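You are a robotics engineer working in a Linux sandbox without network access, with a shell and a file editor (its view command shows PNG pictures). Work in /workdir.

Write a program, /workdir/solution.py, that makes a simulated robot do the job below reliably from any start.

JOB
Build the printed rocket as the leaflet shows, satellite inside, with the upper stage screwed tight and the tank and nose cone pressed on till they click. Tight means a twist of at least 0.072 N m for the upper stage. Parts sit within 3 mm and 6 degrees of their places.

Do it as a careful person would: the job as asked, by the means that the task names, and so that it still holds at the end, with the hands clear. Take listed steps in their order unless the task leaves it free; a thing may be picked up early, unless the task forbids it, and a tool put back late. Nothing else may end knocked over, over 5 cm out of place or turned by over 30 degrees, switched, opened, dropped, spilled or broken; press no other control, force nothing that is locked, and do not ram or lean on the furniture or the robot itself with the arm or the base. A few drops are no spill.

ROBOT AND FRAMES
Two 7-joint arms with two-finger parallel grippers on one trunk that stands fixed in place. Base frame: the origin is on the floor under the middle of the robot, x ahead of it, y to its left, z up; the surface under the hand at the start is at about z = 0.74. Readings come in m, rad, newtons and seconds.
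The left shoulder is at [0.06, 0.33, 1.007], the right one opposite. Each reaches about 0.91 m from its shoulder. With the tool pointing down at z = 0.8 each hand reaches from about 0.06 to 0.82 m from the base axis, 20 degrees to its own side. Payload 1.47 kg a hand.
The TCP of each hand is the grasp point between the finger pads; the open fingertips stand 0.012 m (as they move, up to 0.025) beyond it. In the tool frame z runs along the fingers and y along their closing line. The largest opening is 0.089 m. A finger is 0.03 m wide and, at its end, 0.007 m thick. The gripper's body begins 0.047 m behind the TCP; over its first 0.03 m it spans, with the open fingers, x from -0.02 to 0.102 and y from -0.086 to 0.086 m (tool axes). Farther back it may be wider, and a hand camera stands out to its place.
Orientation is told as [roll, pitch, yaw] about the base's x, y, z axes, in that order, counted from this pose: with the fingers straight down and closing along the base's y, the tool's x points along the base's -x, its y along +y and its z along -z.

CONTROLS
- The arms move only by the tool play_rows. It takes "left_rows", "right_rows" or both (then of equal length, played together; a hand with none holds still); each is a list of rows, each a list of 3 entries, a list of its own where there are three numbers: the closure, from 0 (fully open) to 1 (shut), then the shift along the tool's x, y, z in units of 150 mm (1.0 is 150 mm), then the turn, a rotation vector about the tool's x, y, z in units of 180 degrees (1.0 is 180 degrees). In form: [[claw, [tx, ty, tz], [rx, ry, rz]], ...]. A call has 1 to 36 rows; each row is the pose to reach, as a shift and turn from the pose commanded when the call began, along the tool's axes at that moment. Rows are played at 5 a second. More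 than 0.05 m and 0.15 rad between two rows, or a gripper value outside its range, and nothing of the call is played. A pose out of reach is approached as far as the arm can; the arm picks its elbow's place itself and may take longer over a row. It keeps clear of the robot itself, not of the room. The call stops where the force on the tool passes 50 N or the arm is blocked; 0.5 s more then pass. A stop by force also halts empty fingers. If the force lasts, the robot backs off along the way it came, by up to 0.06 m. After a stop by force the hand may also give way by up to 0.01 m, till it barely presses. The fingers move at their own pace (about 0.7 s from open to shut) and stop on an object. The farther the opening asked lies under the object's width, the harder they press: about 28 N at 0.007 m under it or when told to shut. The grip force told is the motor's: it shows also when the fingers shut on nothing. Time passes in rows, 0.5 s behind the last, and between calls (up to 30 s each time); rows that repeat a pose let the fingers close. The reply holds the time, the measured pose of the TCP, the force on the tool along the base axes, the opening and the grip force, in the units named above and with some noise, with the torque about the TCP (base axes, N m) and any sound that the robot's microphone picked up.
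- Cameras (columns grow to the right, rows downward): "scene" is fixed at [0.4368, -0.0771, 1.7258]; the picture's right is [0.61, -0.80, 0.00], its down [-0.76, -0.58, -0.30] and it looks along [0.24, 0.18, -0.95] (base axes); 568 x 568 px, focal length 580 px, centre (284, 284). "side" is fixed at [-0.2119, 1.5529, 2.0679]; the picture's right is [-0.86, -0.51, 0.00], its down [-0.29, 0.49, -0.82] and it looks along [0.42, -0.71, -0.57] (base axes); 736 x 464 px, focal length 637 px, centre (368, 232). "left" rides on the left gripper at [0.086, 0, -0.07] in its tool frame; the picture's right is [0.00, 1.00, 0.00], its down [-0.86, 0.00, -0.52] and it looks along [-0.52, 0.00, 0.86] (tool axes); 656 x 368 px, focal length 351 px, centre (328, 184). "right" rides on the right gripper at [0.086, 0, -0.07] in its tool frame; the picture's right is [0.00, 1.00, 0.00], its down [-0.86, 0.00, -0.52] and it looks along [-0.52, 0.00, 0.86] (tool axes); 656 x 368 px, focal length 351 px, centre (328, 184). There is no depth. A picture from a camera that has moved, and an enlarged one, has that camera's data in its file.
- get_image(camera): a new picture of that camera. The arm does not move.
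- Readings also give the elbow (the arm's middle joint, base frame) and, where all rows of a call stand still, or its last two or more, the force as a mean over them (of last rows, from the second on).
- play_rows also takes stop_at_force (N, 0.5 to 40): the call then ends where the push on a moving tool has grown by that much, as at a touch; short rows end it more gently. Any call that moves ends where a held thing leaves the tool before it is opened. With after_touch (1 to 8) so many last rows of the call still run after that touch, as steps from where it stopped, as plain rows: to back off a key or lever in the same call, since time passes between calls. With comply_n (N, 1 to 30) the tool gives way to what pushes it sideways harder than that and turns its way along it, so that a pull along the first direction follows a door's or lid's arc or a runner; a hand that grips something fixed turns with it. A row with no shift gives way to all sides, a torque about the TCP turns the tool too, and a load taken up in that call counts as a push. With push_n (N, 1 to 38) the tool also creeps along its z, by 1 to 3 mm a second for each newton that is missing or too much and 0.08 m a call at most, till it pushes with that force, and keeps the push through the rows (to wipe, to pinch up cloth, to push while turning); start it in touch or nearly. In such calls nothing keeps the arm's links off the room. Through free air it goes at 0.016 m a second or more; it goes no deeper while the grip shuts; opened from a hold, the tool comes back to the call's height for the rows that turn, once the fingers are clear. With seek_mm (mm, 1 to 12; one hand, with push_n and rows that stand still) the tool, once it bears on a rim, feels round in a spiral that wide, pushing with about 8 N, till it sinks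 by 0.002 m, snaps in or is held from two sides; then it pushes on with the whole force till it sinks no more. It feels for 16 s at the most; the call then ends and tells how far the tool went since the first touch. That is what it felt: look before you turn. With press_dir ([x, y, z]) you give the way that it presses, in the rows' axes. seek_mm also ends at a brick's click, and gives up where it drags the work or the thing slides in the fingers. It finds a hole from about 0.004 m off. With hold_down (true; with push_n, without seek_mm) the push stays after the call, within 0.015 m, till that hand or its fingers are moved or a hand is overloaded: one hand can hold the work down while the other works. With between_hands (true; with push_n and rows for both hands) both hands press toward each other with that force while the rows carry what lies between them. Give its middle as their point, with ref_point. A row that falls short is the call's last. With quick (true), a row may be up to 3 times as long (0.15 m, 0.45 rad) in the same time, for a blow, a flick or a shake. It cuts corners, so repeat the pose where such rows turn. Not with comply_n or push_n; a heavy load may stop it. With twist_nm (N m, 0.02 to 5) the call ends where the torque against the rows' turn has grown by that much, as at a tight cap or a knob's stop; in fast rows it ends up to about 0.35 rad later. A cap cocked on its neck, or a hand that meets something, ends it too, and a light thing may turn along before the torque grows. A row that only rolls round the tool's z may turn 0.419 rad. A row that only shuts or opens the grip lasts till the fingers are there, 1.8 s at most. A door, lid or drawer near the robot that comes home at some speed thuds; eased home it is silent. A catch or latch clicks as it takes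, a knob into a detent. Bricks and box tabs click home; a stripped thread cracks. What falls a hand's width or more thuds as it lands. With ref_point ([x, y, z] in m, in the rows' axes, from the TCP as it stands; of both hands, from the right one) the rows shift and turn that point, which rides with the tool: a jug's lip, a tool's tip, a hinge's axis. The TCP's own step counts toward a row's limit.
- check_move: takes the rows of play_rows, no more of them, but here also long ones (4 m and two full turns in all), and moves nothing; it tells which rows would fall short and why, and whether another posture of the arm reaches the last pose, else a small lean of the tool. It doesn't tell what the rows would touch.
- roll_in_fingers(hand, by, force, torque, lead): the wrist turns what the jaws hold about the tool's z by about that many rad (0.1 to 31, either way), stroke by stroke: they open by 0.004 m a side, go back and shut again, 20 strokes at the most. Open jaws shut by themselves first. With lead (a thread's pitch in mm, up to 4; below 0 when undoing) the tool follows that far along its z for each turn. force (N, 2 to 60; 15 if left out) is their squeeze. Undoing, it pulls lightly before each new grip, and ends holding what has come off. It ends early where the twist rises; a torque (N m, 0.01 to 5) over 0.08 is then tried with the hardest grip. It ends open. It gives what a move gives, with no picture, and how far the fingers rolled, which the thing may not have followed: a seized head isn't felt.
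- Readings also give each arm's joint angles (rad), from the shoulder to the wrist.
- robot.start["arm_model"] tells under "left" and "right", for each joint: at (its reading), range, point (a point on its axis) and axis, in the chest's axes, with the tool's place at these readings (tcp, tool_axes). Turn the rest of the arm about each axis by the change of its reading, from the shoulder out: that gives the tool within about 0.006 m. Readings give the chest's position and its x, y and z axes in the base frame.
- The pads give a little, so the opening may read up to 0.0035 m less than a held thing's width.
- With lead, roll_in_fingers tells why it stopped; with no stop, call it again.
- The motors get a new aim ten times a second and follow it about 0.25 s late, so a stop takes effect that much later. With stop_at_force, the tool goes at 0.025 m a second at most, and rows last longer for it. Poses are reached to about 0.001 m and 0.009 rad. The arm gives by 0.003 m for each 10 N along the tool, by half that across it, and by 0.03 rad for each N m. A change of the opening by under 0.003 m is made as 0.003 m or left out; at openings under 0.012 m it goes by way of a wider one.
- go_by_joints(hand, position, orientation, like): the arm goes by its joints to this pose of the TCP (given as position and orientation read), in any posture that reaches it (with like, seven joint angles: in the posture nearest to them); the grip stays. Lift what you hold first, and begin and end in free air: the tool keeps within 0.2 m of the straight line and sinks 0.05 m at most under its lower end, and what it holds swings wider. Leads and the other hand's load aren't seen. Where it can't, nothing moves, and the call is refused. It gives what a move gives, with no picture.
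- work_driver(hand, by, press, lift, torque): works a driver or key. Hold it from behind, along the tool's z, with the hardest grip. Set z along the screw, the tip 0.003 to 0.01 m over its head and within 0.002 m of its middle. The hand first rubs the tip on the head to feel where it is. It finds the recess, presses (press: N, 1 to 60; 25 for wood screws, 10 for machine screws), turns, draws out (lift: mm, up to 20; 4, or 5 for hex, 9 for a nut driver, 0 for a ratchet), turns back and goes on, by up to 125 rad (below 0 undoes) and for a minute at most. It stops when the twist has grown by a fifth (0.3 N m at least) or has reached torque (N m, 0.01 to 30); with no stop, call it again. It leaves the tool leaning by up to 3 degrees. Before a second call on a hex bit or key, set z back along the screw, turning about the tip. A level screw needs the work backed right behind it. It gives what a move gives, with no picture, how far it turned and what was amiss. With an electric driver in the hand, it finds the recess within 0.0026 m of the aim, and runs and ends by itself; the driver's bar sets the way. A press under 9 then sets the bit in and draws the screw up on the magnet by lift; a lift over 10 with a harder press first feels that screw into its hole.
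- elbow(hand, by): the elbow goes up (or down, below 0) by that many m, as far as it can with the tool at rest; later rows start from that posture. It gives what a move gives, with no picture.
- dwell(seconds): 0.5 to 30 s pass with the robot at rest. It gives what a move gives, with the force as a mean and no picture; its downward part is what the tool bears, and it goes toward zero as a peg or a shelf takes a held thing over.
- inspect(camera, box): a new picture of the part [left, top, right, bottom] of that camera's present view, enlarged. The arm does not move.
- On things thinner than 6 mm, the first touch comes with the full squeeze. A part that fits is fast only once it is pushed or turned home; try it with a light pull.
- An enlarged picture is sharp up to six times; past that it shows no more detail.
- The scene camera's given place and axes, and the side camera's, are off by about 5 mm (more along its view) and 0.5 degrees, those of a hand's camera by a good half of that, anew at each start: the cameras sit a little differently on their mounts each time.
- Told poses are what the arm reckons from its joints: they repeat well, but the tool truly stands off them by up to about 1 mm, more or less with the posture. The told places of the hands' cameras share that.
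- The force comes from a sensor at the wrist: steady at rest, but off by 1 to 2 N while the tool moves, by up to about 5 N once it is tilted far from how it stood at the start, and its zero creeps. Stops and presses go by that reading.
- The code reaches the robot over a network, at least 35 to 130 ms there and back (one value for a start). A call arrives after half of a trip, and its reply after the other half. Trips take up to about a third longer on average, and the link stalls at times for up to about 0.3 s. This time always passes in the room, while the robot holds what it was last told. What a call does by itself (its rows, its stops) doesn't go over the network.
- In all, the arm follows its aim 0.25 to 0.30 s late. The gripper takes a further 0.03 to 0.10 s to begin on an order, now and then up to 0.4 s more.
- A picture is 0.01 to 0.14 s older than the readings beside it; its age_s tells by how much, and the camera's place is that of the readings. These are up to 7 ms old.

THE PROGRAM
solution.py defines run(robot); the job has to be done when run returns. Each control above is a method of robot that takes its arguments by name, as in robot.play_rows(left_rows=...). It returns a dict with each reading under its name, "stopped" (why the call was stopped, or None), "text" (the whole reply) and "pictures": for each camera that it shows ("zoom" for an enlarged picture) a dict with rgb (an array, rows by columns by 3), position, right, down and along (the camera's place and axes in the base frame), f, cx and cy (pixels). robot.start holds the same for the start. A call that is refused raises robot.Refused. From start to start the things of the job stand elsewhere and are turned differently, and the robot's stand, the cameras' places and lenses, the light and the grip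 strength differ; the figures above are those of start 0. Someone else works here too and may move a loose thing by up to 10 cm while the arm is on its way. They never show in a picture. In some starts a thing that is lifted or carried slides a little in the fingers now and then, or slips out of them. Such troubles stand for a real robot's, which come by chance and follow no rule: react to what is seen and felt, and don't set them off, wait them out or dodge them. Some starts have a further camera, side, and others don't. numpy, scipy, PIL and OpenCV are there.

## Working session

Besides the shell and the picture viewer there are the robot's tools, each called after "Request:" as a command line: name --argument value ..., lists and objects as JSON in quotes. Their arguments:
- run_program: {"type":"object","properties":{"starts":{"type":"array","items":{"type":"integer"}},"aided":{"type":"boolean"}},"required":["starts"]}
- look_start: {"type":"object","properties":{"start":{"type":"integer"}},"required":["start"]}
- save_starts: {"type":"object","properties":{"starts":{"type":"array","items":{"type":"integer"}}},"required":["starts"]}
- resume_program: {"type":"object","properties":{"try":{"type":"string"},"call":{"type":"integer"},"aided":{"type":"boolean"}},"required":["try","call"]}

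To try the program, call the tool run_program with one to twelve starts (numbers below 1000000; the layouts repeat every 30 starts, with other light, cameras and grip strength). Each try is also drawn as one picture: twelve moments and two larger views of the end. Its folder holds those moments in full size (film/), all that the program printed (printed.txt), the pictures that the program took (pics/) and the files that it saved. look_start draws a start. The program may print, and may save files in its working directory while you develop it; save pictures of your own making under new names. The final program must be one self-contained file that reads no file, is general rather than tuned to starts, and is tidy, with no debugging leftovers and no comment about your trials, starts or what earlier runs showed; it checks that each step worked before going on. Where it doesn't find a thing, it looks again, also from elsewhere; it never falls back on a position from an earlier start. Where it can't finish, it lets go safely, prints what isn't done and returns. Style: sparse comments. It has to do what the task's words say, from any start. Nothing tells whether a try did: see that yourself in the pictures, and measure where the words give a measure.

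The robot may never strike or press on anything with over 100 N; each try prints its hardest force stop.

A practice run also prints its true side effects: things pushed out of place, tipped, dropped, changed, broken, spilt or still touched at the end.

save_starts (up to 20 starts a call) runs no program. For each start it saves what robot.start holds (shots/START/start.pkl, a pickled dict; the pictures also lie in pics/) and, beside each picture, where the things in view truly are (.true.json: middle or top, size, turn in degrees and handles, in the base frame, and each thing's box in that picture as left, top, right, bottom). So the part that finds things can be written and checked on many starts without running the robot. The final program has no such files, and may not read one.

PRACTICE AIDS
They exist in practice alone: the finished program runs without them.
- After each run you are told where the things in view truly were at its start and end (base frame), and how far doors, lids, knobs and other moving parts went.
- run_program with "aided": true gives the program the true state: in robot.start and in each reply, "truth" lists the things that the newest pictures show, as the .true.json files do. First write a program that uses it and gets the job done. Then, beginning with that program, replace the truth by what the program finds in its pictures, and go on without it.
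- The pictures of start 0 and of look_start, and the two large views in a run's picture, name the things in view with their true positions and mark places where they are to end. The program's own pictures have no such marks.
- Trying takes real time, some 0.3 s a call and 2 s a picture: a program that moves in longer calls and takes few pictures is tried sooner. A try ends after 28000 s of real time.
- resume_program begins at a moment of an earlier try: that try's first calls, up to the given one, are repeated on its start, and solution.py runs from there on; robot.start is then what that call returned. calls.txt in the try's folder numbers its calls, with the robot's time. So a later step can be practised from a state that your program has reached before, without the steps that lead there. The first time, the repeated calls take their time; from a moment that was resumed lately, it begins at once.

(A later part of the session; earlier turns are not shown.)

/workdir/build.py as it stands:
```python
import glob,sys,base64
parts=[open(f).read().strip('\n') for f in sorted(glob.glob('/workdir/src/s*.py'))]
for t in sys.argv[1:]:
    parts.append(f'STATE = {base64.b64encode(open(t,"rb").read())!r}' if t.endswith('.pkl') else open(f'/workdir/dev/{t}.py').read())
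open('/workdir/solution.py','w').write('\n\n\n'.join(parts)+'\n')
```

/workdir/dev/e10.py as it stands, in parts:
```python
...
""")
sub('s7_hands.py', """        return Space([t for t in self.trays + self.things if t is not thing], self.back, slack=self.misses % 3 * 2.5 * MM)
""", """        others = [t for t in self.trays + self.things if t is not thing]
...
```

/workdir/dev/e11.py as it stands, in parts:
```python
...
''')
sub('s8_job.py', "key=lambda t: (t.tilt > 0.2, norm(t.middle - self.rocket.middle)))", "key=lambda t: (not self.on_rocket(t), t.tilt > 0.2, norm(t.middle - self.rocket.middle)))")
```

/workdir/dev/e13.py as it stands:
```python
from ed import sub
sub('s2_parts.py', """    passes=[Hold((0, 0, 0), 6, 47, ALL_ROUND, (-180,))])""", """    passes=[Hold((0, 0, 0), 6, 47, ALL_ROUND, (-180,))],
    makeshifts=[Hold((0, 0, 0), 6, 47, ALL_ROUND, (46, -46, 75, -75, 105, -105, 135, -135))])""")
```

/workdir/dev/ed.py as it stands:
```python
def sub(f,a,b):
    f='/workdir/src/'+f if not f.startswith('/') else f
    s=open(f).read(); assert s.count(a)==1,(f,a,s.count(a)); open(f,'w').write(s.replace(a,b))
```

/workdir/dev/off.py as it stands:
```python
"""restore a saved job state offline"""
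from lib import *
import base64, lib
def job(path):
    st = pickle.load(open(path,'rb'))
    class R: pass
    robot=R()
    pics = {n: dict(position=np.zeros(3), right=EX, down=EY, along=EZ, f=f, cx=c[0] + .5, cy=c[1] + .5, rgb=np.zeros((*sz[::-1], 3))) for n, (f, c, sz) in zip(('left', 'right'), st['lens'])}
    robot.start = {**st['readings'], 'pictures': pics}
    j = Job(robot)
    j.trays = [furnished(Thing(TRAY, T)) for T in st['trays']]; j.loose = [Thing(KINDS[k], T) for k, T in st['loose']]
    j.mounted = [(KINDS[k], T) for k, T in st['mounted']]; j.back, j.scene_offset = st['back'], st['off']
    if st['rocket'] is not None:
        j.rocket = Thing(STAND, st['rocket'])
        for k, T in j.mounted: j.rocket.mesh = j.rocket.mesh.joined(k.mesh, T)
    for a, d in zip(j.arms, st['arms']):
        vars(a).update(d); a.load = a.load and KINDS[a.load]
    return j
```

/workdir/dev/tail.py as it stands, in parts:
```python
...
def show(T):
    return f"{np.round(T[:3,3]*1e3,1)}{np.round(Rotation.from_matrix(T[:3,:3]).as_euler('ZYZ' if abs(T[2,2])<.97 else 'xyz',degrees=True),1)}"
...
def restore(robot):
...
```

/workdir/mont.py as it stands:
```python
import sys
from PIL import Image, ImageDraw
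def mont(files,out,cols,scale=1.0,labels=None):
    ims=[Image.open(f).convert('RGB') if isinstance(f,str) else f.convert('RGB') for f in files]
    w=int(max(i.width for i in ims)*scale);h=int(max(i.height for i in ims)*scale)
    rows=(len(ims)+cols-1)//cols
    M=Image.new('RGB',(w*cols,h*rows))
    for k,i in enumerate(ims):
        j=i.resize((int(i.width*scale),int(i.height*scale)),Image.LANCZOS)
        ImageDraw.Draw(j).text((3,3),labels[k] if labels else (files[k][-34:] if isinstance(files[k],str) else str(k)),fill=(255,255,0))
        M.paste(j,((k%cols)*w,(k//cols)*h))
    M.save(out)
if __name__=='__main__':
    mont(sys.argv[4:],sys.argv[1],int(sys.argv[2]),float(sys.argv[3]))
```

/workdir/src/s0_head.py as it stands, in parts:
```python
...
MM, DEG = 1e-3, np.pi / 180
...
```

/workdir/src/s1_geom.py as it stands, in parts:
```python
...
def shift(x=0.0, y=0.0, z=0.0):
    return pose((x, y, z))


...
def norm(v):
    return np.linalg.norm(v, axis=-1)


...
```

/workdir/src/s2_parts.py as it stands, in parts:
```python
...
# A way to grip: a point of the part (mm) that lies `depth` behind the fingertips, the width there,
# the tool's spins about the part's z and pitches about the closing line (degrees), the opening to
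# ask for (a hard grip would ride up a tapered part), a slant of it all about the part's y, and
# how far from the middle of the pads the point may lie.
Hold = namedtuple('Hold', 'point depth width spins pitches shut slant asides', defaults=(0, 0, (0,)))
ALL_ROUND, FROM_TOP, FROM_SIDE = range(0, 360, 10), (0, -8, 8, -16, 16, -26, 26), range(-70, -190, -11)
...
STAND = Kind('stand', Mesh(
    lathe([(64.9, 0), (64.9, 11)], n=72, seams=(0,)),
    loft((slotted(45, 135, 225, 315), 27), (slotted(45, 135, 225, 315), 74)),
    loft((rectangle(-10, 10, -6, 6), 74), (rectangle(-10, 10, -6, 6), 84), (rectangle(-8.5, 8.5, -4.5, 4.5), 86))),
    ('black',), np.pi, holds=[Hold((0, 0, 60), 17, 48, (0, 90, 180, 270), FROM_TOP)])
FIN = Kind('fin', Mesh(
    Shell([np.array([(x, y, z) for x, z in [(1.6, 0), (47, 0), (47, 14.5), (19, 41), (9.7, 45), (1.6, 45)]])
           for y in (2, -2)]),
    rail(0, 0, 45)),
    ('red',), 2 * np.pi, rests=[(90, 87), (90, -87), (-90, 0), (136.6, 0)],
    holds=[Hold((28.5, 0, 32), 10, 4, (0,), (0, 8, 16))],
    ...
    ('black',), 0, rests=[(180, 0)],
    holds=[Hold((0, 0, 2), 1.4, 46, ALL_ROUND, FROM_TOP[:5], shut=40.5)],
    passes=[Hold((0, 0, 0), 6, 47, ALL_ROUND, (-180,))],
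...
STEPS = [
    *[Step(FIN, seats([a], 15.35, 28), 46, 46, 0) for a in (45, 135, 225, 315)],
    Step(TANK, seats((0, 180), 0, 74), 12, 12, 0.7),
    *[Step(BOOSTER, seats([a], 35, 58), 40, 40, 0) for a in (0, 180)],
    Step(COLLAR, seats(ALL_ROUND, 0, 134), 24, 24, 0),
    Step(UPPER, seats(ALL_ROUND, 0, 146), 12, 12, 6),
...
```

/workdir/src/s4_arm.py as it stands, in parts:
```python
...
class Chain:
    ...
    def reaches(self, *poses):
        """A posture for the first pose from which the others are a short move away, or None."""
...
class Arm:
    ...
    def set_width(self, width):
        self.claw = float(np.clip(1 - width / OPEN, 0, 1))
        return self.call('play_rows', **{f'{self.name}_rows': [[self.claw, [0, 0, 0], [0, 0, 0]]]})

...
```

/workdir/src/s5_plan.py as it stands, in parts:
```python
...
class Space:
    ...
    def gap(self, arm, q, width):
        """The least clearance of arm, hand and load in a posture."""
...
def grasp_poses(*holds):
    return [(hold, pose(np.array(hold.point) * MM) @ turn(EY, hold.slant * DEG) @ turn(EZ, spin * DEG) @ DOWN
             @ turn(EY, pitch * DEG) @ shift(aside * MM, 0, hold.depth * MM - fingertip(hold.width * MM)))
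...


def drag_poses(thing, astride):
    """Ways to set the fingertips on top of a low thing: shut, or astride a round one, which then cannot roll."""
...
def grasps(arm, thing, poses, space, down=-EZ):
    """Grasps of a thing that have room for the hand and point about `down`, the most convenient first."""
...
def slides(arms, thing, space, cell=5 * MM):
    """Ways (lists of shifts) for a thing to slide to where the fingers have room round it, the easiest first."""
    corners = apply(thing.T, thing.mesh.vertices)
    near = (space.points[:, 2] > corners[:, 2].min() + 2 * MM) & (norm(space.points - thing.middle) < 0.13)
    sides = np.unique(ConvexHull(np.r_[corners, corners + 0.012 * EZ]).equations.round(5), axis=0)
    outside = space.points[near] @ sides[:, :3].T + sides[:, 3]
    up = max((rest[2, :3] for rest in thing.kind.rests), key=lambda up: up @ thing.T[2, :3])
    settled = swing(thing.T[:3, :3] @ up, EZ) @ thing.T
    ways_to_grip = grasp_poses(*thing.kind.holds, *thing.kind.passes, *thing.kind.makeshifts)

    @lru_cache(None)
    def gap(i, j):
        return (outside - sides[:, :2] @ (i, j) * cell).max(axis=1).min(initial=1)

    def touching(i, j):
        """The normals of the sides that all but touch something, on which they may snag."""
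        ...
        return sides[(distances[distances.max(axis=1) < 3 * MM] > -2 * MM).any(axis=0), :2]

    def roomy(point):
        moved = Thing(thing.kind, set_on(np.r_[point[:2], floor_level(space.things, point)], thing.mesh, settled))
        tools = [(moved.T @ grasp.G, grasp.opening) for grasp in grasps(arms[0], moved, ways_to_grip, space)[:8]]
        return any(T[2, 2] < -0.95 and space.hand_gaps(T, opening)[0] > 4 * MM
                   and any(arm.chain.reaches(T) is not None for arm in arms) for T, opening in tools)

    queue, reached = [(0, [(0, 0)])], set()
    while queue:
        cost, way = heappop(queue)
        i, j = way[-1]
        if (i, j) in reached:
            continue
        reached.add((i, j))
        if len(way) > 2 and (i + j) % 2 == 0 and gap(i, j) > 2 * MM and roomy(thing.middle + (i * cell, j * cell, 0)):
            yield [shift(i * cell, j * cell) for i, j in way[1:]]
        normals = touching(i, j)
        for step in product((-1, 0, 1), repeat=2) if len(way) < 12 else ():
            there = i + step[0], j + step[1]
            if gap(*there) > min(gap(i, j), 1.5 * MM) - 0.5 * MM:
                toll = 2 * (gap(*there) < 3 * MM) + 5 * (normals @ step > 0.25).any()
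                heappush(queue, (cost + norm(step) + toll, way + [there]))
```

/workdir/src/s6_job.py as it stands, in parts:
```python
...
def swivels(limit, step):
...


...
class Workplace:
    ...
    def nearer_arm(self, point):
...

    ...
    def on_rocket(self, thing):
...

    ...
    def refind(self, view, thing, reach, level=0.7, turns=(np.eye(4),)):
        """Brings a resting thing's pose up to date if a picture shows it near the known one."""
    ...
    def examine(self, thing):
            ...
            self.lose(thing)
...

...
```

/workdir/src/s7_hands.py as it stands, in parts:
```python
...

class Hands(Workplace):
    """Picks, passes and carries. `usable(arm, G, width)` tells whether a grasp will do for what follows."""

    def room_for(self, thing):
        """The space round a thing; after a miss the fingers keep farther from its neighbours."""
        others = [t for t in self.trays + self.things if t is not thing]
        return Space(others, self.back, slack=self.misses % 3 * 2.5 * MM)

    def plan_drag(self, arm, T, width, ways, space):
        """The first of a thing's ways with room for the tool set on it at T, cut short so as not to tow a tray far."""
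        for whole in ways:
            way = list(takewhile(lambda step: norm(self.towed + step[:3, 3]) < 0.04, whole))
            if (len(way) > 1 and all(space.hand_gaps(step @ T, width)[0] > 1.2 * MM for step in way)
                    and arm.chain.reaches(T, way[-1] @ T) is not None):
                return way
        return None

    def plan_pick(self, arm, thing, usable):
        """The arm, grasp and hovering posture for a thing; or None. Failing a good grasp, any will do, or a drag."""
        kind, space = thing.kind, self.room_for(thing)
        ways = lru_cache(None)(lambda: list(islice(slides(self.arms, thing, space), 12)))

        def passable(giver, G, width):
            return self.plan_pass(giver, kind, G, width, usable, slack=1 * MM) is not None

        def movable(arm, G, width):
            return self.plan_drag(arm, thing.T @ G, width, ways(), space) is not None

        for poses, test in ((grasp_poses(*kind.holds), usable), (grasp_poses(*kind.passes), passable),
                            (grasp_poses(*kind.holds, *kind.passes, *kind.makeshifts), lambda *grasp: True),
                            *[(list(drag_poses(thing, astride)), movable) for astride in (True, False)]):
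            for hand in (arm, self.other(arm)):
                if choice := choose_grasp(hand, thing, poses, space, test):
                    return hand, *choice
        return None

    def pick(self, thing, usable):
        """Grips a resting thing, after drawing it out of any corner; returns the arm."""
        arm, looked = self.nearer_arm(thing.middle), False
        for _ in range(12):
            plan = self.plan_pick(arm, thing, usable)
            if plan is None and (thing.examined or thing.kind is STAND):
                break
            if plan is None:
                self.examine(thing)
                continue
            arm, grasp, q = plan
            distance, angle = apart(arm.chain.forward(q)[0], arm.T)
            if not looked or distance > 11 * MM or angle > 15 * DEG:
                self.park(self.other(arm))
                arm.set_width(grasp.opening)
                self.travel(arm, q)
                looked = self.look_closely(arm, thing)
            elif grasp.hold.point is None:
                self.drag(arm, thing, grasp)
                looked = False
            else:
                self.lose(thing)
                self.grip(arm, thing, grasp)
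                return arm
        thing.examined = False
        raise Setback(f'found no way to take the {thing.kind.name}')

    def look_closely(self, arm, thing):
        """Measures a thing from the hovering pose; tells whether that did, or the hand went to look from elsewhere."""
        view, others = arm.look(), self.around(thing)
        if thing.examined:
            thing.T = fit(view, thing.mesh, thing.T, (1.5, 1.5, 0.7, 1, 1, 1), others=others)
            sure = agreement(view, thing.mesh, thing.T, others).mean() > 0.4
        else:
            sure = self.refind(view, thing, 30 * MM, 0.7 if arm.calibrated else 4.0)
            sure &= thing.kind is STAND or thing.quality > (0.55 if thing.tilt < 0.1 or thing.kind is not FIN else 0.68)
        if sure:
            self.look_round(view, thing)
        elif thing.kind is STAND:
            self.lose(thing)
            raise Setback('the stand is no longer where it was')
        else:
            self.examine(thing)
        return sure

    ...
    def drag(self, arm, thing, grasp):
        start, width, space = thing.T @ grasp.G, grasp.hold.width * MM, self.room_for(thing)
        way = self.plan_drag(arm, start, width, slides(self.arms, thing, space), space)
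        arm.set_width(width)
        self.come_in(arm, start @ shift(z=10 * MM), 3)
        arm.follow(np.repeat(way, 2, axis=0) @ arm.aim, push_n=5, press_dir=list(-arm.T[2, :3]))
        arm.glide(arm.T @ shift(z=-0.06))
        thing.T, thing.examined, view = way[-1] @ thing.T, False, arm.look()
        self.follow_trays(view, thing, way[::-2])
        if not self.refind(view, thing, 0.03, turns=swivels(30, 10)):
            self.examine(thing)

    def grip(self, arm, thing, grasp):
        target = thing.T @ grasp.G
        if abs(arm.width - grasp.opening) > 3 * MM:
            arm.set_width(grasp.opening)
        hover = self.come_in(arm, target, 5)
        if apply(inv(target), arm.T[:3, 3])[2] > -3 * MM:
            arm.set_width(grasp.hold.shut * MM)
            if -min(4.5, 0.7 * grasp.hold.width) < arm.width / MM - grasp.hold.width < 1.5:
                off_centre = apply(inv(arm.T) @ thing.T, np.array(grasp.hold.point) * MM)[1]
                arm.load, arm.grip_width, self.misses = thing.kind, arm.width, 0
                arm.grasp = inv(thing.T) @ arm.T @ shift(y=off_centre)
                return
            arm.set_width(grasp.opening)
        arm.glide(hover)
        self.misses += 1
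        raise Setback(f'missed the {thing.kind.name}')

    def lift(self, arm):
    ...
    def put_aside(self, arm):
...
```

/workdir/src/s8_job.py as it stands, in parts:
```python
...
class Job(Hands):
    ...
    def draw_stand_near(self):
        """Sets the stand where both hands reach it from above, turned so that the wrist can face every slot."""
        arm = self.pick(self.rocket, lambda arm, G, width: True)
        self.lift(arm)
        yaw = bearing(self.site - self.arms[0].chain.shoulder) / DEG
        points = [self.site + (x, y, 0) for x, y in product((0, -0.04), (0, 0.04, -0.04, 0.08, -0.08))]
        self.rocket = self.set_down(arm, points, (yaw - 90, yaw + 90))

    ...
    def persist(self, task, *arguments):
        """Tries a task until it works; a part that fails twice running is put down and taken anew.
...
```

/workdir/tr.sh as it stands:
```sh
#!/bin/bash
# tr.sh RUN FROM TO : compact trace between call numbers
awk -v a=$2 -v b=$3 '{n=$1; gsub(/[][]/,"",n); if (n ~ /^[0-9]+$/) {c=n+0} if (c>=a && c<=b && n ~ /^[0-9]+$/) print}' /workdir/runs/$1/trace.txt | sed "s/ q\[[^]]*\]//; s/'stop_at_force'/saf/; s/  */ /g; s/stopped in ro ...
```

```bash
cd /workdir; for s in 126 127 123; do echo == $s; grep -E '!!|DRAG|EXAMINE|DROP|MOUNTED|passed' runs/042_start$s/log.txt | cut -c1-170 | head -20; done
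```

```text
== 126
[48 97s] DROP fin 0.02 [611.2 244.4 775.4][  0.   -0.1 -94.3]
[49 98s] !! dropped on purpose
[68 153s] MOUNTED fin -0.2 -> -0.2
[77 168s] DROP fin 0.40 [558.  175.5 867.5][   0.1   -0.2 -125.5]
[78 170s] !! dropped on purpose
[101 222s] MOUNTED fin -0.1 -> -0.1
[119 255s] passed fin [28.9  0.  46.6][-179.9    0.   180. ]
[126 273s] MOUNTED fin 0.4 -> 0.4
[136 290s] EXAMINE fin 0.71 [132, 134, 136] [577.5 230.8 747.7] [610.  230.6 747.6][133.5  89.2  89.2]
[144 313s] DRAG fin towed [0.12 0.08 0.  ] tilt 0 got [ 4.14 13.16  1.23] 2
[152 326s] !! missed the fin
[165 353s] EXAMINE fin 0.64 [161, 163, 165] [569.7 220.7 747.4] [601.2 228.7 747.8][147.9  89.1  88.1]
[173 374s] DRAG fin towed [1.85 2.68 0.  ] tilt 0 got [8.43 7.16 0.99] 2
[191 402s] passed fin [28.   0.1 46.5][-179.8   -0.1 -179.9]
[201 431s] MOUNTED fin 0.8 -> 0.8
== 127
[41 96s] DROP fin 0.16 [611.6 204.  785.7][  -0.    -0.1 -118.5]
[42 97s] !! dropped on purpose
[60 142s] MOUNTED fin -0.1 -> -0.1
[68 158s] DROP fin 0.02 [703.6 237.5 834.9][ -0.   -0.1 -91.2]
[69 159s] !! dropped on purpose
[88 208s] MOUNTED fin 0.4 -> 0.4
[96 223s] DROP fin 0.28 [657.4 209.3 802.1][ -0.1  -0.9 -88.4]
[97 224s] !! dropped on purpose
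[110 258s] !! go_by_joints was refused: it found no way there; nothing moved
[122 282s] passed fin [28.2 -0.  46.7][179.8  -0.1 180. ]
[132 301s] MOUNTED fin 0.5 -> 0.5
[139 316s] EXAMINE fin 0.62 [135, 137, 139] [746.3 206.5 752.1] [714.2 204.6 747.2][ 50.4  77.3 -89.8]
[139 316s] !! found no way to take the fin
[145 332s] EXAMINE fin 0.57 [141, 143, 145] [746.2 206.2 752.4] [714.2 204.8 746.4][ 49.9  76.1 -91.4]
[145 332s] !! found no way to take the fin
[151 353s] EXAMINE fin 0.60 [147, 149, 151] [746.4 206.5 751.8] [714.3 204.7 747. ][ 50.1  77.2 -89.6]
[151 353s] !! found no way to take the fin
[157 374s] EXAMINE fin 0.60 [153, 155, 157] [746.3 206.3 752.4] [714.3 204.9 746.4][ 49.9  76.1 -91.5]
[157 374s] !! found no way to take the fin
[163 398s] EXAMINE fin 0.63 [159, 161, 163] [746.3 206.7 752.3] [714.2 204.8 747.3][ 50.2  77.  -90. ]
== 123
[44 92s] DROP fin 0.04 [611.8 239.5 777.9][  0.1  -0.1 -96.8]
[45 94s] !! dropped on purpose
[65 146s] MOUNTED fin 0.1 -> 0.1
[74 162s] DROP fin 0.34 [576.9 201.9 837.8][   0.3   -0.1 -119. ]
[75 164s] !! dropped on purpose
[93 197s] EXAMINE fin 0.36 [89, 91, 93] [433.1  25.6 818.1] [449.2  23.7 846.3][-137.   118.1  -31.9]
[158 319s] EXAMINE fin 0.67 [154, 156, 158] [642.3 205.1 753. ] [613.3 193.3 761.9][ 67.4  93.3 -71. ]
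[164 331s] EXAMINE fin 0.24 [160, 162, 164] [473.9  40.4 778.2] [447.6  59.5 779.2][-56.3  49.3  28.7]
[170 346s] EXAMINE fin 0.22 [166, 168, 170] [403.9   6.9 803.3] [404.3 -21.6 818.9][67.8 78.3 28.3]
[177 365s] EXAMINE fin 0.20 [173, 175, 177] [388.9 -27.4 766.3] [382.4   1.5 779.7][-55.1  73.4 -28.3]
[183 382s] EXAMINE fin 0.27 [179, 181, 183] [487.4 -37.4 762.7] [464.3 -42.  785.2][ 29.8  90.6 -18.5]
[200 422s] MOUNTED fin 0.4 -> 0.4
[207 433s] EXAMINE fin 0.32 [203, 205, 207] [411.9  19.6 799.2] [431.3   3.3 819.7][-165.9  117.2  -60.7]
[213 455s] !! found no way to take the fin
[219 464s] EXAMINE fin 0.78 [215, 217, 219] [642.2 205.  753. ] [613.  193.4 761.5][ 66.9  92.6 -71.4]
[238 500s] passed fin [30.6 -0.  46.5][179.9  -7.8 179.9]
[251 521s] MOUNTED fin -0.6 -> -0.6
[264 544s] EXAMINE fin 0.80 [260, 262, 264] [646.  225.2 746.6] [617.6 240.9 748.8][ 17.2  90.8 -85.3]
[282 580s] passed fin [28.2 -0.  46.3][179.9  -0.1 179.9]
[294 608s] MOUNTED fin 0.6 -> 0.6
```

View /workdir/runs/042_start126/film.png

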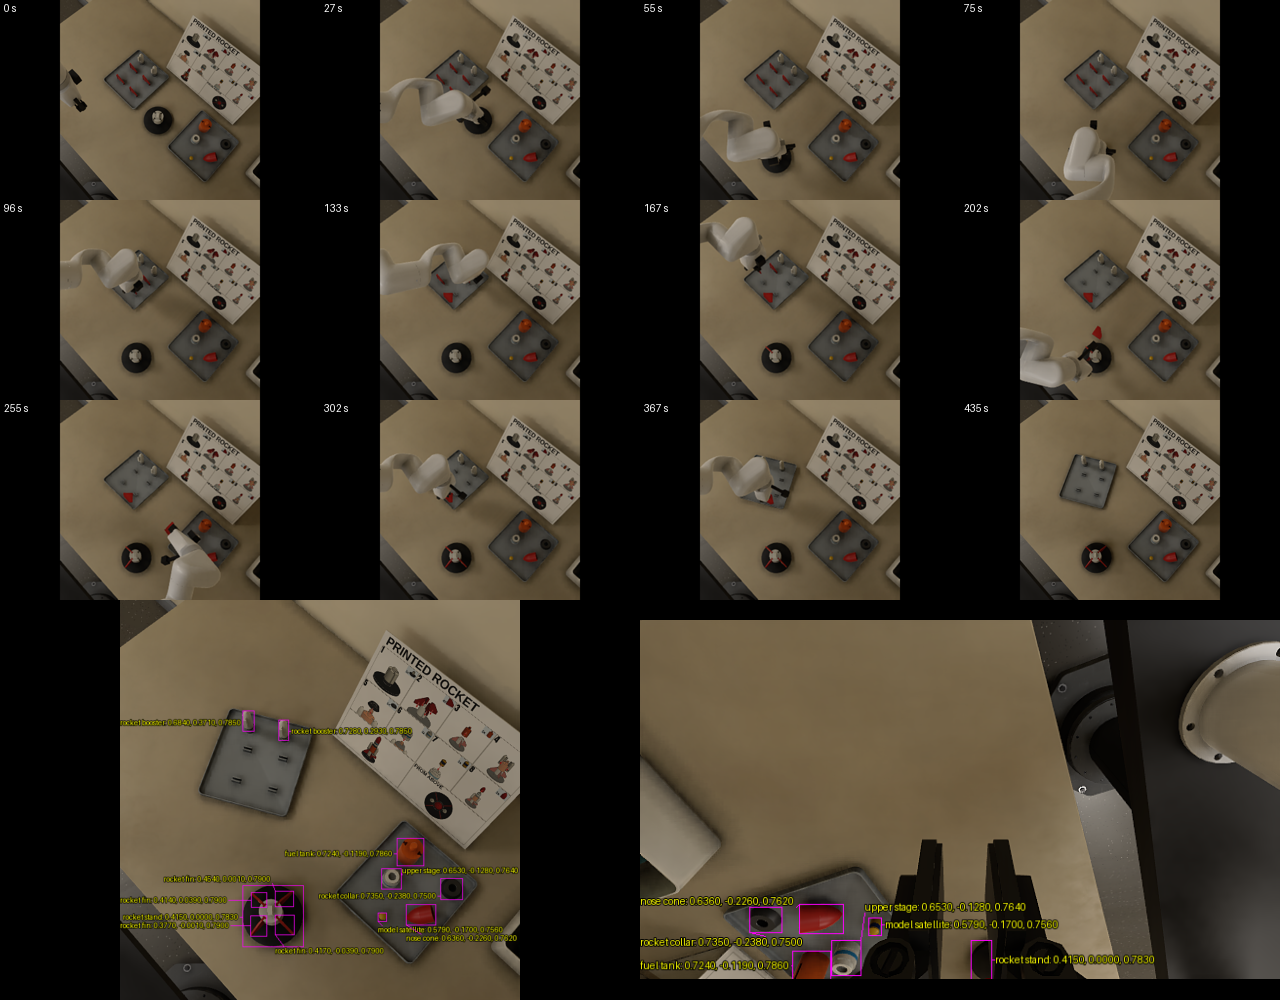

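```bash
cd /workdir; ./tr.sh 042_start126 136 158 200; rm -f v/a.png; ls runs/042_start126/o1[3-6]*.png | tr '\n' ' '; python3 mont.py v/a.png 2 1 runs/042_start126/o139.png runs/042_start126/o144.png runs/042_start126/o147.png runs/042_start126/o161.png
```

```text
 137 299.8 l play [599.4 230.9 857.6][ -0.1 -0.1 -179.7] w6.7 F[-0.4 0.5 -0.2] 
 138 302.2 l go_b [577.2 230.3 816.6][ 0. -0.1 103.5] w6.7 F[ 0. 0.3 -0.3] 
 140 305.6 l play [577.2 230.4 816.5][ -0. -0.1 103.6] w0.0 F[-0.1 0.4 -0.4] 
 141 309.6 l play {saf: 3} [578. 230.5 773.5][ -0. -0.1 104.6] w0.0 F[-0.2 0.2 0.3] STOP 17 
 142 311.5 l play {'push_n': 5, 'press_dir': [np.float64(0.0019999986666669333), np.float64(1.0842021724855044e-19), np.float64(0.9999980000006665)]} [583.7 244.6 773.4][ -0.2 -0.1 104.6] w0.0 F[-0.9 
 143 312.6 l play [582.3 246.2 830.1][ -0. -0.1 104.6] w0.0 F[-0.2 0.5 -0.5] 
[144] refind fin 0.70 moved [-0.86 -1.84 1.23] 1.8 [614.4 244.4 747.7][134.7 86.9 91.5]
 145 315.2 l play [583. 245.2 830.1][ -0. -0.1 104.6] w54.1 F[-0.3 0.5 -0.2] 
 146 316.8 l go_b [605.3 222.9 809.4][ 1.6 -3. 134.9] w54.1 F[-0.2 0.4 -0.5] 
[147] refind fin 0.70 moved [ 0.53 -0.43 -0.84] 4.1 [614.9 243.4 749.1][133.7 89.5 88.4]
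[147] grip fin [614.9 243.4 749.1][133.7 89.5 88.4] G [23.5 21.1 -5. ][-90. 90. 0.] 54
 148 318.6 l play [599.6 221.9 808.9][ -1.4 -0.7 133.7] w54.1 F[-0.2 0.2 -0.2] 
 149 320.9 l play {saf: 5} [601.7 223.2 769.6][ -1.4 -0.6 133.8] w54.1 F[-0.5 0.4 -0.1] 
 150 322.8 l play [602.7 222.8 774.3][ -1.9 -0.1 133.2] w18.9 F[-2.1 1.1 8.2] 
 151 324.8 l play [602.7 222.8 773.6][ -1.7 -0.2 133.1] w54.1 F[-0.5 0.3 -0.2] 
 152 325.9 l play [600.1 222.1 809.6][ -1.7 -0.2 133.6] w54.1 F[-0.1 0.3 -0.3] 
 153 329.2 l go_b [ 330. 450. 1030.7][ 0.1 0. -68.5] w54.1 F[-0.1 0.3 -0.3] 
 157 343.5 l play [ 330. 449.9 1030.5][ 0. 0. -68.7] w14.1 F[-0.1 0.3 -0.3] 
 158 346.4 l go_b [570.7 221.8 819.1][ 0.1 0.1 -61.6] w14.1 F[-0.4 0.5 -0.2] 
runs/042_start126/o130.png runs/042_start126/o132.png runs/042_start126/o134.png runs/042_start126/o136.png runs/042_start126/o144.png runs/042_start126/o147.png runs/042_start126/o154.png runs/042_start126/o155.png runs/042_start126/o156.png runs/042_start126/o159.png runs/042_start126/o161.png runs/042_start126/o163.png runs/042_start126/o165.png Traceback (most recent call last):
  File "/workdir/mont.py", line 14, in <module>
    mont(sys.argv[4:],sys.argv[1],int(sys.argv[2]),float(sys.argv[3]))
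    ~~~~^^^^^^^^^^^^^^^^^^^^^^^^^^^^^^^^^^^^^^^^^^^^^^^^^^^^^^^^^^^^^^
  File "/workdir/mont.py", line 4, in mont
    ims=[Image.open(f).convert('RGB') if isinstance(f,str) else f.convert('RGB') for f in files]
         ~~~~~~~~~~^^^
    fp = builtins.open(filename, "rb")
FileNotFoundError: [Errno 2] No such file or directory: 'runs/042_start126/o139.png'
```

View /workdir/v/a.png

```text
The path /workdir/v/a.png does not exist. Please provide a valid path.
```

```bash
cd /workdir; python3 mont.py v/a.png 2 1 runs/042_start126/o136.png runs/042_start126/o147.png runs/042_start126/o159.png runs/042_start126/o161.png; sed -n 60,193p src/s4_arm.py | sed -n 45,135p
```

```text
        self.correction, self.calibrated = np.eye(4), False
        self.load, self.grasp, self.grip_width = None, None, 0.0
        self.parked, self.clicked = False, False

    def reading(self, what):
        return np.array(self.readings[f'{self.name}_{what}'], float)

    @property
    def T(self):
        axes = Rotation.from_euler('xyz', self.reading('orientation')).as_matrix()
        return pose(self.reading('position'), axes) @ DOWN

    @property
    def joints(self):
        return self.reading('joint angles')

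    @property
    def width(self):
        return float(np.clip(self.reading('width'), 0, OPEN))

    @property
    def holding(self):
        return self.load is not None and self.width > max(0.45 * self.grip_width, (1 - self.claw) * OPEN + 1.5 * MM)

    @property
    def held(self):
        """The load as a thing in the room. `grasp` is the tool's pose in the load's frame."""
        return Thing(self.load, self.T @ inv(self.grasp))

    def call(self, control, **arguments):
        try:
            reply = getattr(self.robot, control)(**arguments)
        except self.robot.Refused as refusal:
            raise Setback(f'{control} was refused: {refusal}') from refusal
        self.readings.update({k: v for k, v in reply.items() if k.startswith(('left_', 'right_'))})
        self.clicked |= any(sound in str(reply.get('heard')) for sound in ('snap', 'click'))
        return reply

    def arrived(self, reply, target):
        """Keeps track of the commanded pose, from which rows are counted, and of the load."""
        self.parked = False
        miss = to_twist(inv(target) @ self.T)
        self.aim = self.T if reply['stopped'] or norm(miss[:3]) > 3 * MM else target @ from_twist(miss / 2)
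        if self.load and not self.holding:
            kind, self.load = self.load, None
            raise Setback(f'the {kind.name} slipped out of the fingers')
        return reply

    def follow(self, poses, **options):
        """Moves the tool through poses, one a row."""
        twists = [to_twist(inv(self.aim) @ T) for T in poses]
        rows = [[self.claw, list(twist[:3] / 0.15), list(twist[3:] / np.pi)] for twist in twists]
        return self.arrived(self.call('play_rows', **{f'{self.name}_rows': rows}, **options), poses[-1])

    def glide(self, target, step=0.03, rest=0, **options):
        """Moves the tool in a straight line, `step` metres a row."""
        twist = to_twist(inv(self.aim) @ target)
        count = int(min(36 - rest, max(norm(twist[:3]) / step, norm(twist[3:]) / 0.12) + 0.999)) or 1
        shares = [*np.arange(1, count + 1) / count, *[1] * rest]
        return self.follow([self.aim @ from_twist(twist * share) for share in shares], **options)

    def rise(self, height, **options):
        return self.glide(shift(z=height) @ self.aim, **options)

    def swing_to(self, q, splits=2):
        """Goes by the joints to a posture, in shorter legs where the robot refuses the whole way."""
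        target = self.chain.forward(q)[0]
        orientation = Rotation.from_matrix((target @ DOWN)[:3, :3]).as_euler('xyz')
        try:
            reply = self.call('go_by_joints', hand=self.name, position=list(target[:3, 3]),
                              orientation=list(orientation), like=list(q))
        except Setback:
            if not splits:
                raise
            reply = self.swing_to((self.joints + q) / 2, splits - 1)
            return reply if reply['stopped'] else self.swing_to(q, splits - 1)
        return self.arrived(reply, target)

    def set_width(self, width):
        self.claw = float(np.clip(1 - width / OPEN, 0, 1))
        return self.call('play_rows', **{f'{self.name}_rows': [[self.claw, [0, 0, 0], [0, 0, 0]]]})

    def look(self, point=None, radius=0.0):
        """A picture from the hand's camera, enlarged around a point if one is given."""
        if point is None:
            picture = self.call('get_image', camera=self.name)['pictures'][self.name]
        else:
            self.lens.T = self.T @ self.mount @ self.correction
            picture = self.call('inspect', camera=self.name, box=self.lens.window(point, radius))['pictures']['zoom']
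        return View(picture, self.correction, [(finger_mesh(round(self.width / MM)), self.T)])
```

View /workdir/v/a.png

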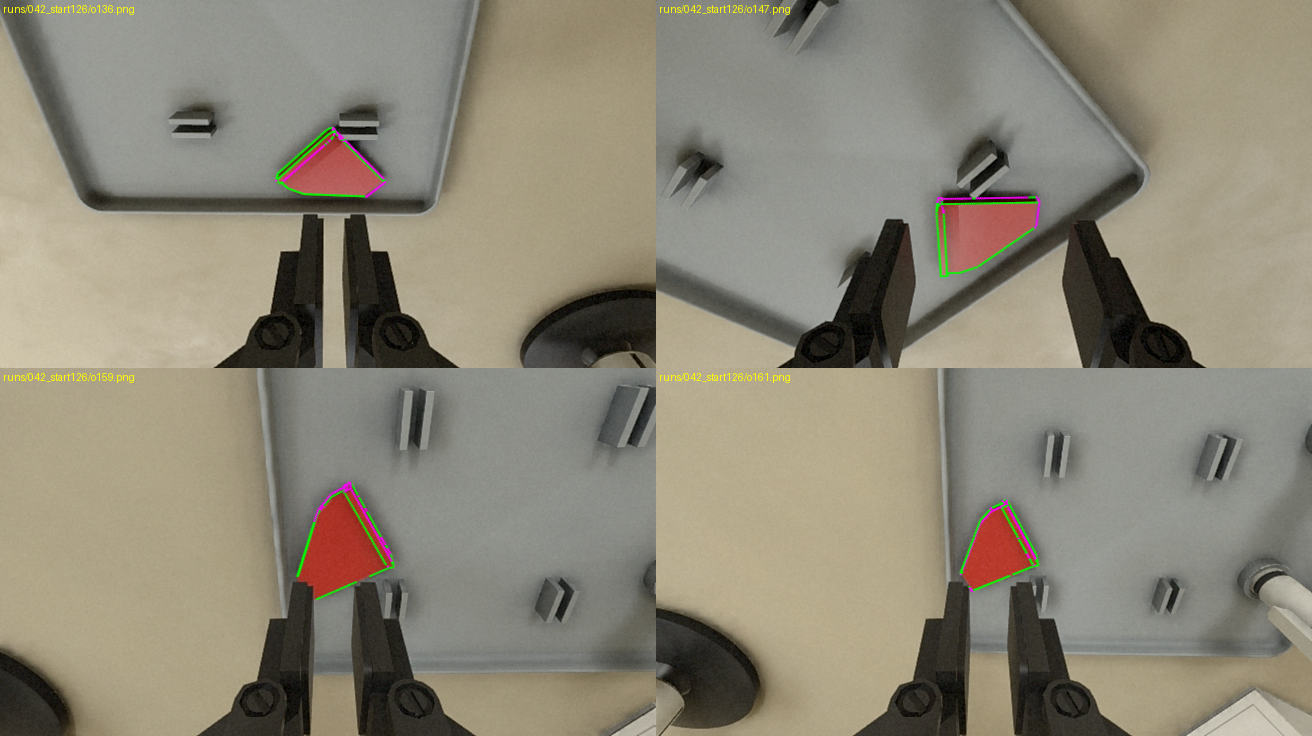

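```bash
cd /workdir/dev; cat > e1.py <<'E'
from ed import sub
sub('s2_parts.py', """# the tool's spins about the part's z and pitches about the closing line (degrees), the opening to
# ask for (a hard grip would ride up a tapered part), a slant of it all about the part's y, and
# how far from the middle of the pads the point may lie.
Hold = namedtuple('Hold', 'point depth width spins pitches shut slant asides', defaults=(0, 0, (0,)))""",
"""# the tool's spins about the part's z and pitches about the closing line (degrees), how much less
# to ask for (a hard grip would ride up a tapered part), a slant of it all about the part's y, and
# how far from the middle of the pads the point may lie.
Hold = namedtuple('Hold', 'point depth width spins pitches squeeze slant asides', defaults=(10, 0, (0,)))""")
sub('s2_parts.py', "shut=40.5", "squeeze=5.5")
sub('s7_hands.py', "arm.set_width(grasp.hold.shut * MM)", "arm.set_width((grasp.hold.width - grasp.hold.squeeze) * MM)")
E
python3 e1.py; grep -n "shut" ../src/*.py ../dev/x*.py | cut -c1-150; cd ..; rm v/a.png; python3 mont.py v/a.png 2 1 runs/042_start127/o135.png runs/042_start127/o137.png; cd dev; cat > t_127.py <<'E'
from off import *
import time
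for run,n in (('042_start127',139),):
  j=job(f'/workdir/runs/{run}/s{n:03d}.pkl')
  print([(t.kind.name,np.round(t.middle*1e3)) for t in j.loose+j.trays], j.back)
  for fin in [t for t in j.loose if t.kind is FIN and (t.tilt>.2 or j.on_rocket(t))]:
    print(show(fin.T), fin.middle)
    sp=j.room_for(fin)
    t=time.time(); ways=list(islice(slides(j.arms,fin,sp),12)); print(time.time()-t)
    for w in ways[:4]: print([tuple(np.round(s[:2,3]*1e3).astype(int).tolist()) for s in w])
    for arm in j.arms:
        print(len(grasps(arm,fin,grasp_poses(*FIN.holds,*FIN.passes,*FIN.makeshifts),sp)), len(grasps(arm,fin,list(drag_poses(fin,False)),sp)))
    for g in grasps(j.arms[0],fin,list(drag_poses(fin,False)),sp)[:40:2]:
        T=fin.T@g.G; print(show(T), g.opening, j.arms[0].chain.reaches(T) is not None, j.plan_drag(j.arms[0],T,0,ways,sp) is not None)
    plan=j.plan_pick(j.arms[0],fin,lambda *a:False); print(plan and (plan[1].cost, plan[1].hold))
E
python3 t_127.py 2>&1 | cut -c1-400
```

```text
../src/s5_plan.py:108:    """Ways to set the fingertips on top of a low thing: shut, or astride a round one, which then cannot roll."""
[('fin', array([746., 207., 752.])), ('booster', array([759., 225., 785.])), ('booster', array([757., 315., 785.])), ('tank', array([ 729., -112.,  785.])), ('nose cone', array([ 624., -231.,  757.])), ('satellite', array([ 587., -169.,  756.])), ('upper stage', array([ 651., -153.,  763.])), ('collar', array([ 738., -234.,  748.])), ('tray', array([684., 270., 747.])), ('tray', array([ 671., -165
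[714.2 204.6 747.2] [ 50.36  77.26 -89.79] [0.746 0.207 0.752]
0.008079290390014648
0 0
0 0
None
```

View /workdir/v/a.png

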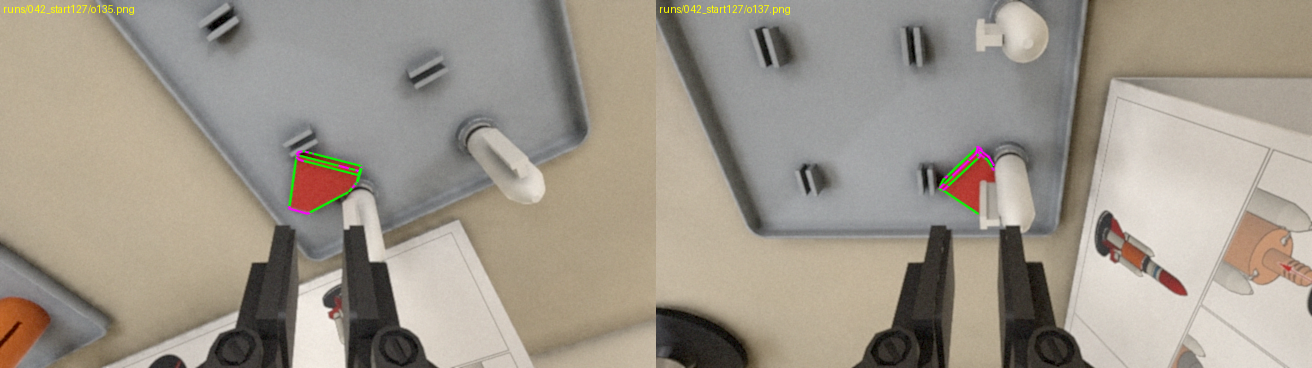

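```bash
cd /workdir/dev; cat > e1.py <<'E'
from ed import sub
sub('s7_hands.py', '''    def pick(self, thing, usable):
        """Grips a resting thing, after drawing it out of any corner; returns the arm."""
        arm, looked = self.nearer_arm(thing.middle), False
        for _ in range(12):
            plan = self.plan_pick(arm, thing, usable)
            if plan is None and (thing.examined or thing.kind is STAND):
                break
            if plan is None:
                self.examine(thing)
                continue
''', '''    def pick(self, thing, usable=None):
        """Grips a resting thing, after drawing it out of any corner; returns the arm."""
        arm, looked = self.nearer_arm(thing.middle), False
        for _ in range(12):
            plan = self.plan_pick(arm, thing, usable or any_grasp)
            if plan is None:
                if not thing.examined and thing.kind is not STAND:
                    self.examine(thing)
                elif not (usable and self.make_room(thing)):
                    break
                continue
''')
sub('s7_hands.py', '''    def look_closely(self, arm, thing):''', '''    def make_room(self, thing):
        """Sets aside the nearest part that crowds a thing; tells whether there was one."""
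        crowd = [t for t in self.loose if 0 < norm(t.middle - thing.middle) < 0.08]
        if crowd:
            arm = self.pick(min(crowd, key=lambda t: norm(t.middle - thing.middle)))
            self.lift(arm)
            self.put_aside(arm)
            thing.examined = False
        return bool(crowd)

    def look_closely(self, arm, thing):''')
sub('s7_hands.py', "*kind.makeshifts), lambda *grasp: True),", "*kind.makeshifts), any_grasp),")
sub('s7_hands.py', '''class Hands(Workplace):''', '''def any_grasp(arm, G, width):
    return True


class Hands(Workplace):''')
sub('s8_job.py', "self.pick(self.rocket, lambda arm, G, width: True)", "self.pick(self.rocket)")
E
python3 e1.py; sed -i "s/^  print(\[(t.kind.name.*/  j.loose=[t for t in j.loose if not (t.kind is BOOSTER and t.middle[1]<.25)]/" t_127.py; python3 t_127.py 2>&1 | cut -c1-300
```

```text
<sys>:0: UserWarning: Gimbal lock detected. Setting third angle to zero since it is not possible to uniquely determine all angles.
[714.2 204.6 747.2] [ 50.36  77.26 -89.79] [0.746 0.207 0.752]
0.0052449703216552734
0 98
0 98
[746.31 206.52 785.28] [ 80.36 180.     0.  ] 0.014 True False
[746.31 206.52 785.28] [ 50.36 180.     0.  ] 0.014 True False
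[746.31 206.52 785.28] [140.36 180.     0.  ] 0.014 True False
[746.31 206.52 785.28] [ 50.36 180.     0.  ] 0.007 True False
[746.31 206.52 785.28] [-129.64  180.      0.  ] 0.014 True False
[746.31 206.52 785.28] [-99.64 180.     0.  ] 0.014 True False
[746.31 206.52 785.28] [-159.64  180.      0.  ] 0.014 True False
[745.26 200.31 788.31] [ -99.64  163.   -180.  ] 0.014 True False
[746.31 206.52 785.28] [-69.64 180.     0.  ] 0.007 True False
[746.31 206.52 785.28] [-99.64 180.     0.  ] 0.007 True False
[746.31 206.52 785.28] [ 20.36 180.     0.  ] 0.014 True False
[745.26 200.31 788.31] [ -99.64  163.   -180.  ] 0.007 True False
[742.29 201.67 788.31] [-129.64  163.    180.  ] 0.007 False False
[750.33 211.37 788.31] [ 50.36 163.     0.  ] 0.007 True False
[746.31 206.52 785.28] [ 20.36 180.     0.  ] 0.007 True False
[751.16 202.5  788.31] [-39.64 163.   180.  ] 0.014 True False
[752.21 208.71 788.31] [ 20.36 163.   180.  ] 0.014 True False
[746.31 206.52 785.28] [-39.64 180.     0.  ] 0.014 True False
[752.52 205.47 788.31] [ -9.64 163.   180.  ] 0.007 True False
[752.21 208.71 788.31] [ 20.36 163.   180.  ] 0.007 True False
None
```

```bash
cd /workdir/dev; cat > e1.py <<'E'
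from ed import sub
sub('s5_plan.py', '''    """Ways (lists of shifts) for a thing to slide to where the fingers have room round it, the easiest first."""''',
'''    """Ways (lists of shifts) for a thing to slide to where the fingers have room round it, the easiest first.

    A thing that has no such way is just nudged toward the freest side.
    """''')
sub('s5_plan.py', '''    queue, reached = [(0, [(0, 0)])], set()
''', '''    queue, reached, steps = [(0, [(0, 0)])], set(), [step for step in product((-1, 0, 1), repeat=2) if any(step)]
    nudges = sorted(steps, key=lambda step: -gap(4 * step[0], 4 * step[1]))
''')
sub('s5_plan.py', '''            yield [shift(i * cell, j * cell) for i, j in way[1:]]
        normals = touching(i, j)
        for step in product((-1, 0, 1), repeat=2) if len(way) < 12 else ():''', '''            nudges = []
            yield [shift(i * cell, j * cell) for i, j in way[1:]]
        normals = touching(i, j)
        for step in steps if len(way) < 12 else ():''')
sub('s5_plan.py', '''                heappush(queue, (cost + norm(step) + toll, way + [there]))''', '''                heappush(queue, (cost + norm(step) + toll, way + [there]))
    for i, j in nudges:
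        yield [shift(k * i * cell, k * j * cell) for k in (1, 2, 3, 4)]''')
E
python3 e1.py; python3 t_127.py 2>&1 | cut -c1-300 | grep -v 0.0[01]; cat x1.py xr.py; grep -n "137\|139" ../runs/042_start127/calls.txt | head -3
```

```text
<sys>:0: UserWarning: Gimbal lock detected. Setting third angle to zero since it is not possible to uniquely determine all angles.
[714.2 204.6 747.2] [ 50.36  77.26 -89.79] [0.746 0.207 0.752]
[(0, 5), (0, 10), (0, 15), (0, 20)]
[(5, 0), (10, 0), (15, 0), (20, 0)]
[(5, 5), (10, 10), (15, 15), (20, 20)]
[(-5, -5), (-10, -10), (-15, -15), (-20, -20)]
0 98
0 98
(np.float64(1.3048503253373456), Hold(point=None, depth=0, width=0.0, spins=(), pitches=(), squeeze=10, slant=0, asides=(0,)))
def run(robot):
    global TRIES
    TRIES = 4
    job, m = restore(robot)
    job.towed = np.array([.018, -.006, 0])
    print(job.persist(job.mount, STEPS[len(job.mounted)]))
def run(robot):
    job, m = restore(robot)
    all(job.persist(job.mount, step) for step in STEPS[len(job.mounted):])
    job.persist(job.leave)
    left = [step.kind.name for step in STEPS[len(job.mounted):]]
    print(f'Not done: {", ".join(left)}.' if left else 'The rocket is built.')
137:137 311.0 s get_image
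139:139 315.6 s get_image
```

```bash
cd /workdir/dev; cat > e1.py <<'E'
from ed import sub
sub('s7_hands.py', '''    def plan_drag(self, arm, T, width, ways, space):''', '''    def ways_out(self, thing):
        """Ways to drag a thing; after each miss another one comes first."""
        ways = list(islice(slides(self.arms, thing, self.room_for(thing)), 12))
        return ways[self.misses % len(ways):] + ways[:self.misses % len(ways)]

    def plan_drag(self, arm, T, width, ways, space):''')
sub('s7_hands.py', '''        kind, space = thing.kind, self.room_for(thing)
        ways = lru_cache(None)(lambda: list(islice(slides(self.arms, thing, space), 12)))
''', '''        kind, space, ways = thing.kind, self.room_for(thing), lru_cache(None)(self.ways_out)
''')
sub('s7_hands.py', "width, ways(), space)", "width, ways(thing), space)")
sub('s7_hands.py', '''        start, width, space = thing.T @ grasp.G, grasp.hold.width * MM, self.room_for(thing)
        way = self.plan_drag(arm, start, width, slides(self.arms, thing, space), space)
''', '''        start, width, spot = thing.T @ grasp.G, grasp.hold.width * MM, thing.middle - self.towed
        way = self.plan_drag(arm, start, width, self.ways_out(thing), self.room_for(thing))
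''')
sub('s7_hands.py', '''        if not self.refind(view, thing, 0.03, turns=swivels(30, 10)):
            self.examine(thing)
''', '''        if not self.refind(view, thing, 0.03, turns=swivels(30, 10)):
            self.examine(thing)
        self.misses += int(norm(thing.middle - self.towed - spot) < 4 * MM)
''')
E
python3 e1.py; cd ..; cat > dev/x1.py <<'E'
def run(robot):
    global TRIES
    TRIES = 5
    job, m = restore(robot)
    print(job.persist(job.mount, STEPS[len(job.mounted)]))
E
python3 build.py runs/042_start127/s139.pkl tail x1
```

```text
(no output)
```

Request:
resume_program --try "042_start127" --call 139 --aided true

```text
start 127: the program ran to its end; ended at 450 s after 61 calls; force stops 0; side effects: none; picture: runs/043_start127/film.png
truly, at the start (base frame, m): rocket stand middle [0.71, 0.067, 0.783], turned -179.0 degrees; rocket fin middle [0.622, 0.311, 0.766], turned -89.0 degrees; rocket fin middle [0.706, 0.312, 0.766], turned -89.0 degrees; rocket fin middle [0.623, 0.221, 0.766], turned -89.0 degrees; rocket fin middle [0.707, 0.222, 0.766], turned -89.0 degrees; rocket booster middle [0.759, 0.316, 0.785], turned 1.0 degrees; rocket booster middle [0.76, 0.226, 0.785], turned 1.0 degrees; rocket collar middle [0.738, -0.235, 0.75], turned -112.0 degrees; model satellite middle [0.587, -0.169, 0.756], turned -87.0 degrees; fuel tank middle [0.73, -0.112, 0.786], turned -82.0 degrees; upper stage middle [0.651, -0.153, 0.764], turned 143.0 degrees; nose cone middle [0.623, -0.231, 0.762], turned -107.0 degrees; rocket section tray middle [0.671, -0.164, 0.747], turned -87.0 degrees
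truly, at the end (base frame, m): rocket stand middle [0.436, 0.002, 0.783], turned -132.0 degrees; rocket fin middle [0.397, -0.001, 0.79], turned -177.0 degrees; rocket fin middle [0.438, -0.037, 0.79], turned -86.0 degrees; rocket fin middle [0.433, 0.04, 0.79], turned 94.0 degrees; rocket fin middle [0.474, 0.004, 0.79], turned 3.0 degrees; rocket booster middle [0.759, 0.316, 0.785], turned 1.0 degrees; rocket booster middle [0.43, 0.2, 0.781], turned 60.0 degrees; rocket collar middle [0.738, -0.235, 0.75], turned -112.0 degrees; model satellite middle [0.587, -0.169, 0.756], turned -87.0 degrees; fuel tank middle [0.73, -0.112, 0.786], turned -82.0 degrees; upper stage middle [0.651, -0.153, 0.764], turned 143.0 degrees; nose cone middle [0.623, -0.231, 0.762], turned -107.0 degrees; rocket section tray middle [0.671, -0.164, 0.747], turned -87.0 degrees; fin tray middle [0.684, 0.27, 0.748], turned -89.0 degrees
True
```

```bash
cd /workdir; python3 build.py tail
```

```text
(no output)
```

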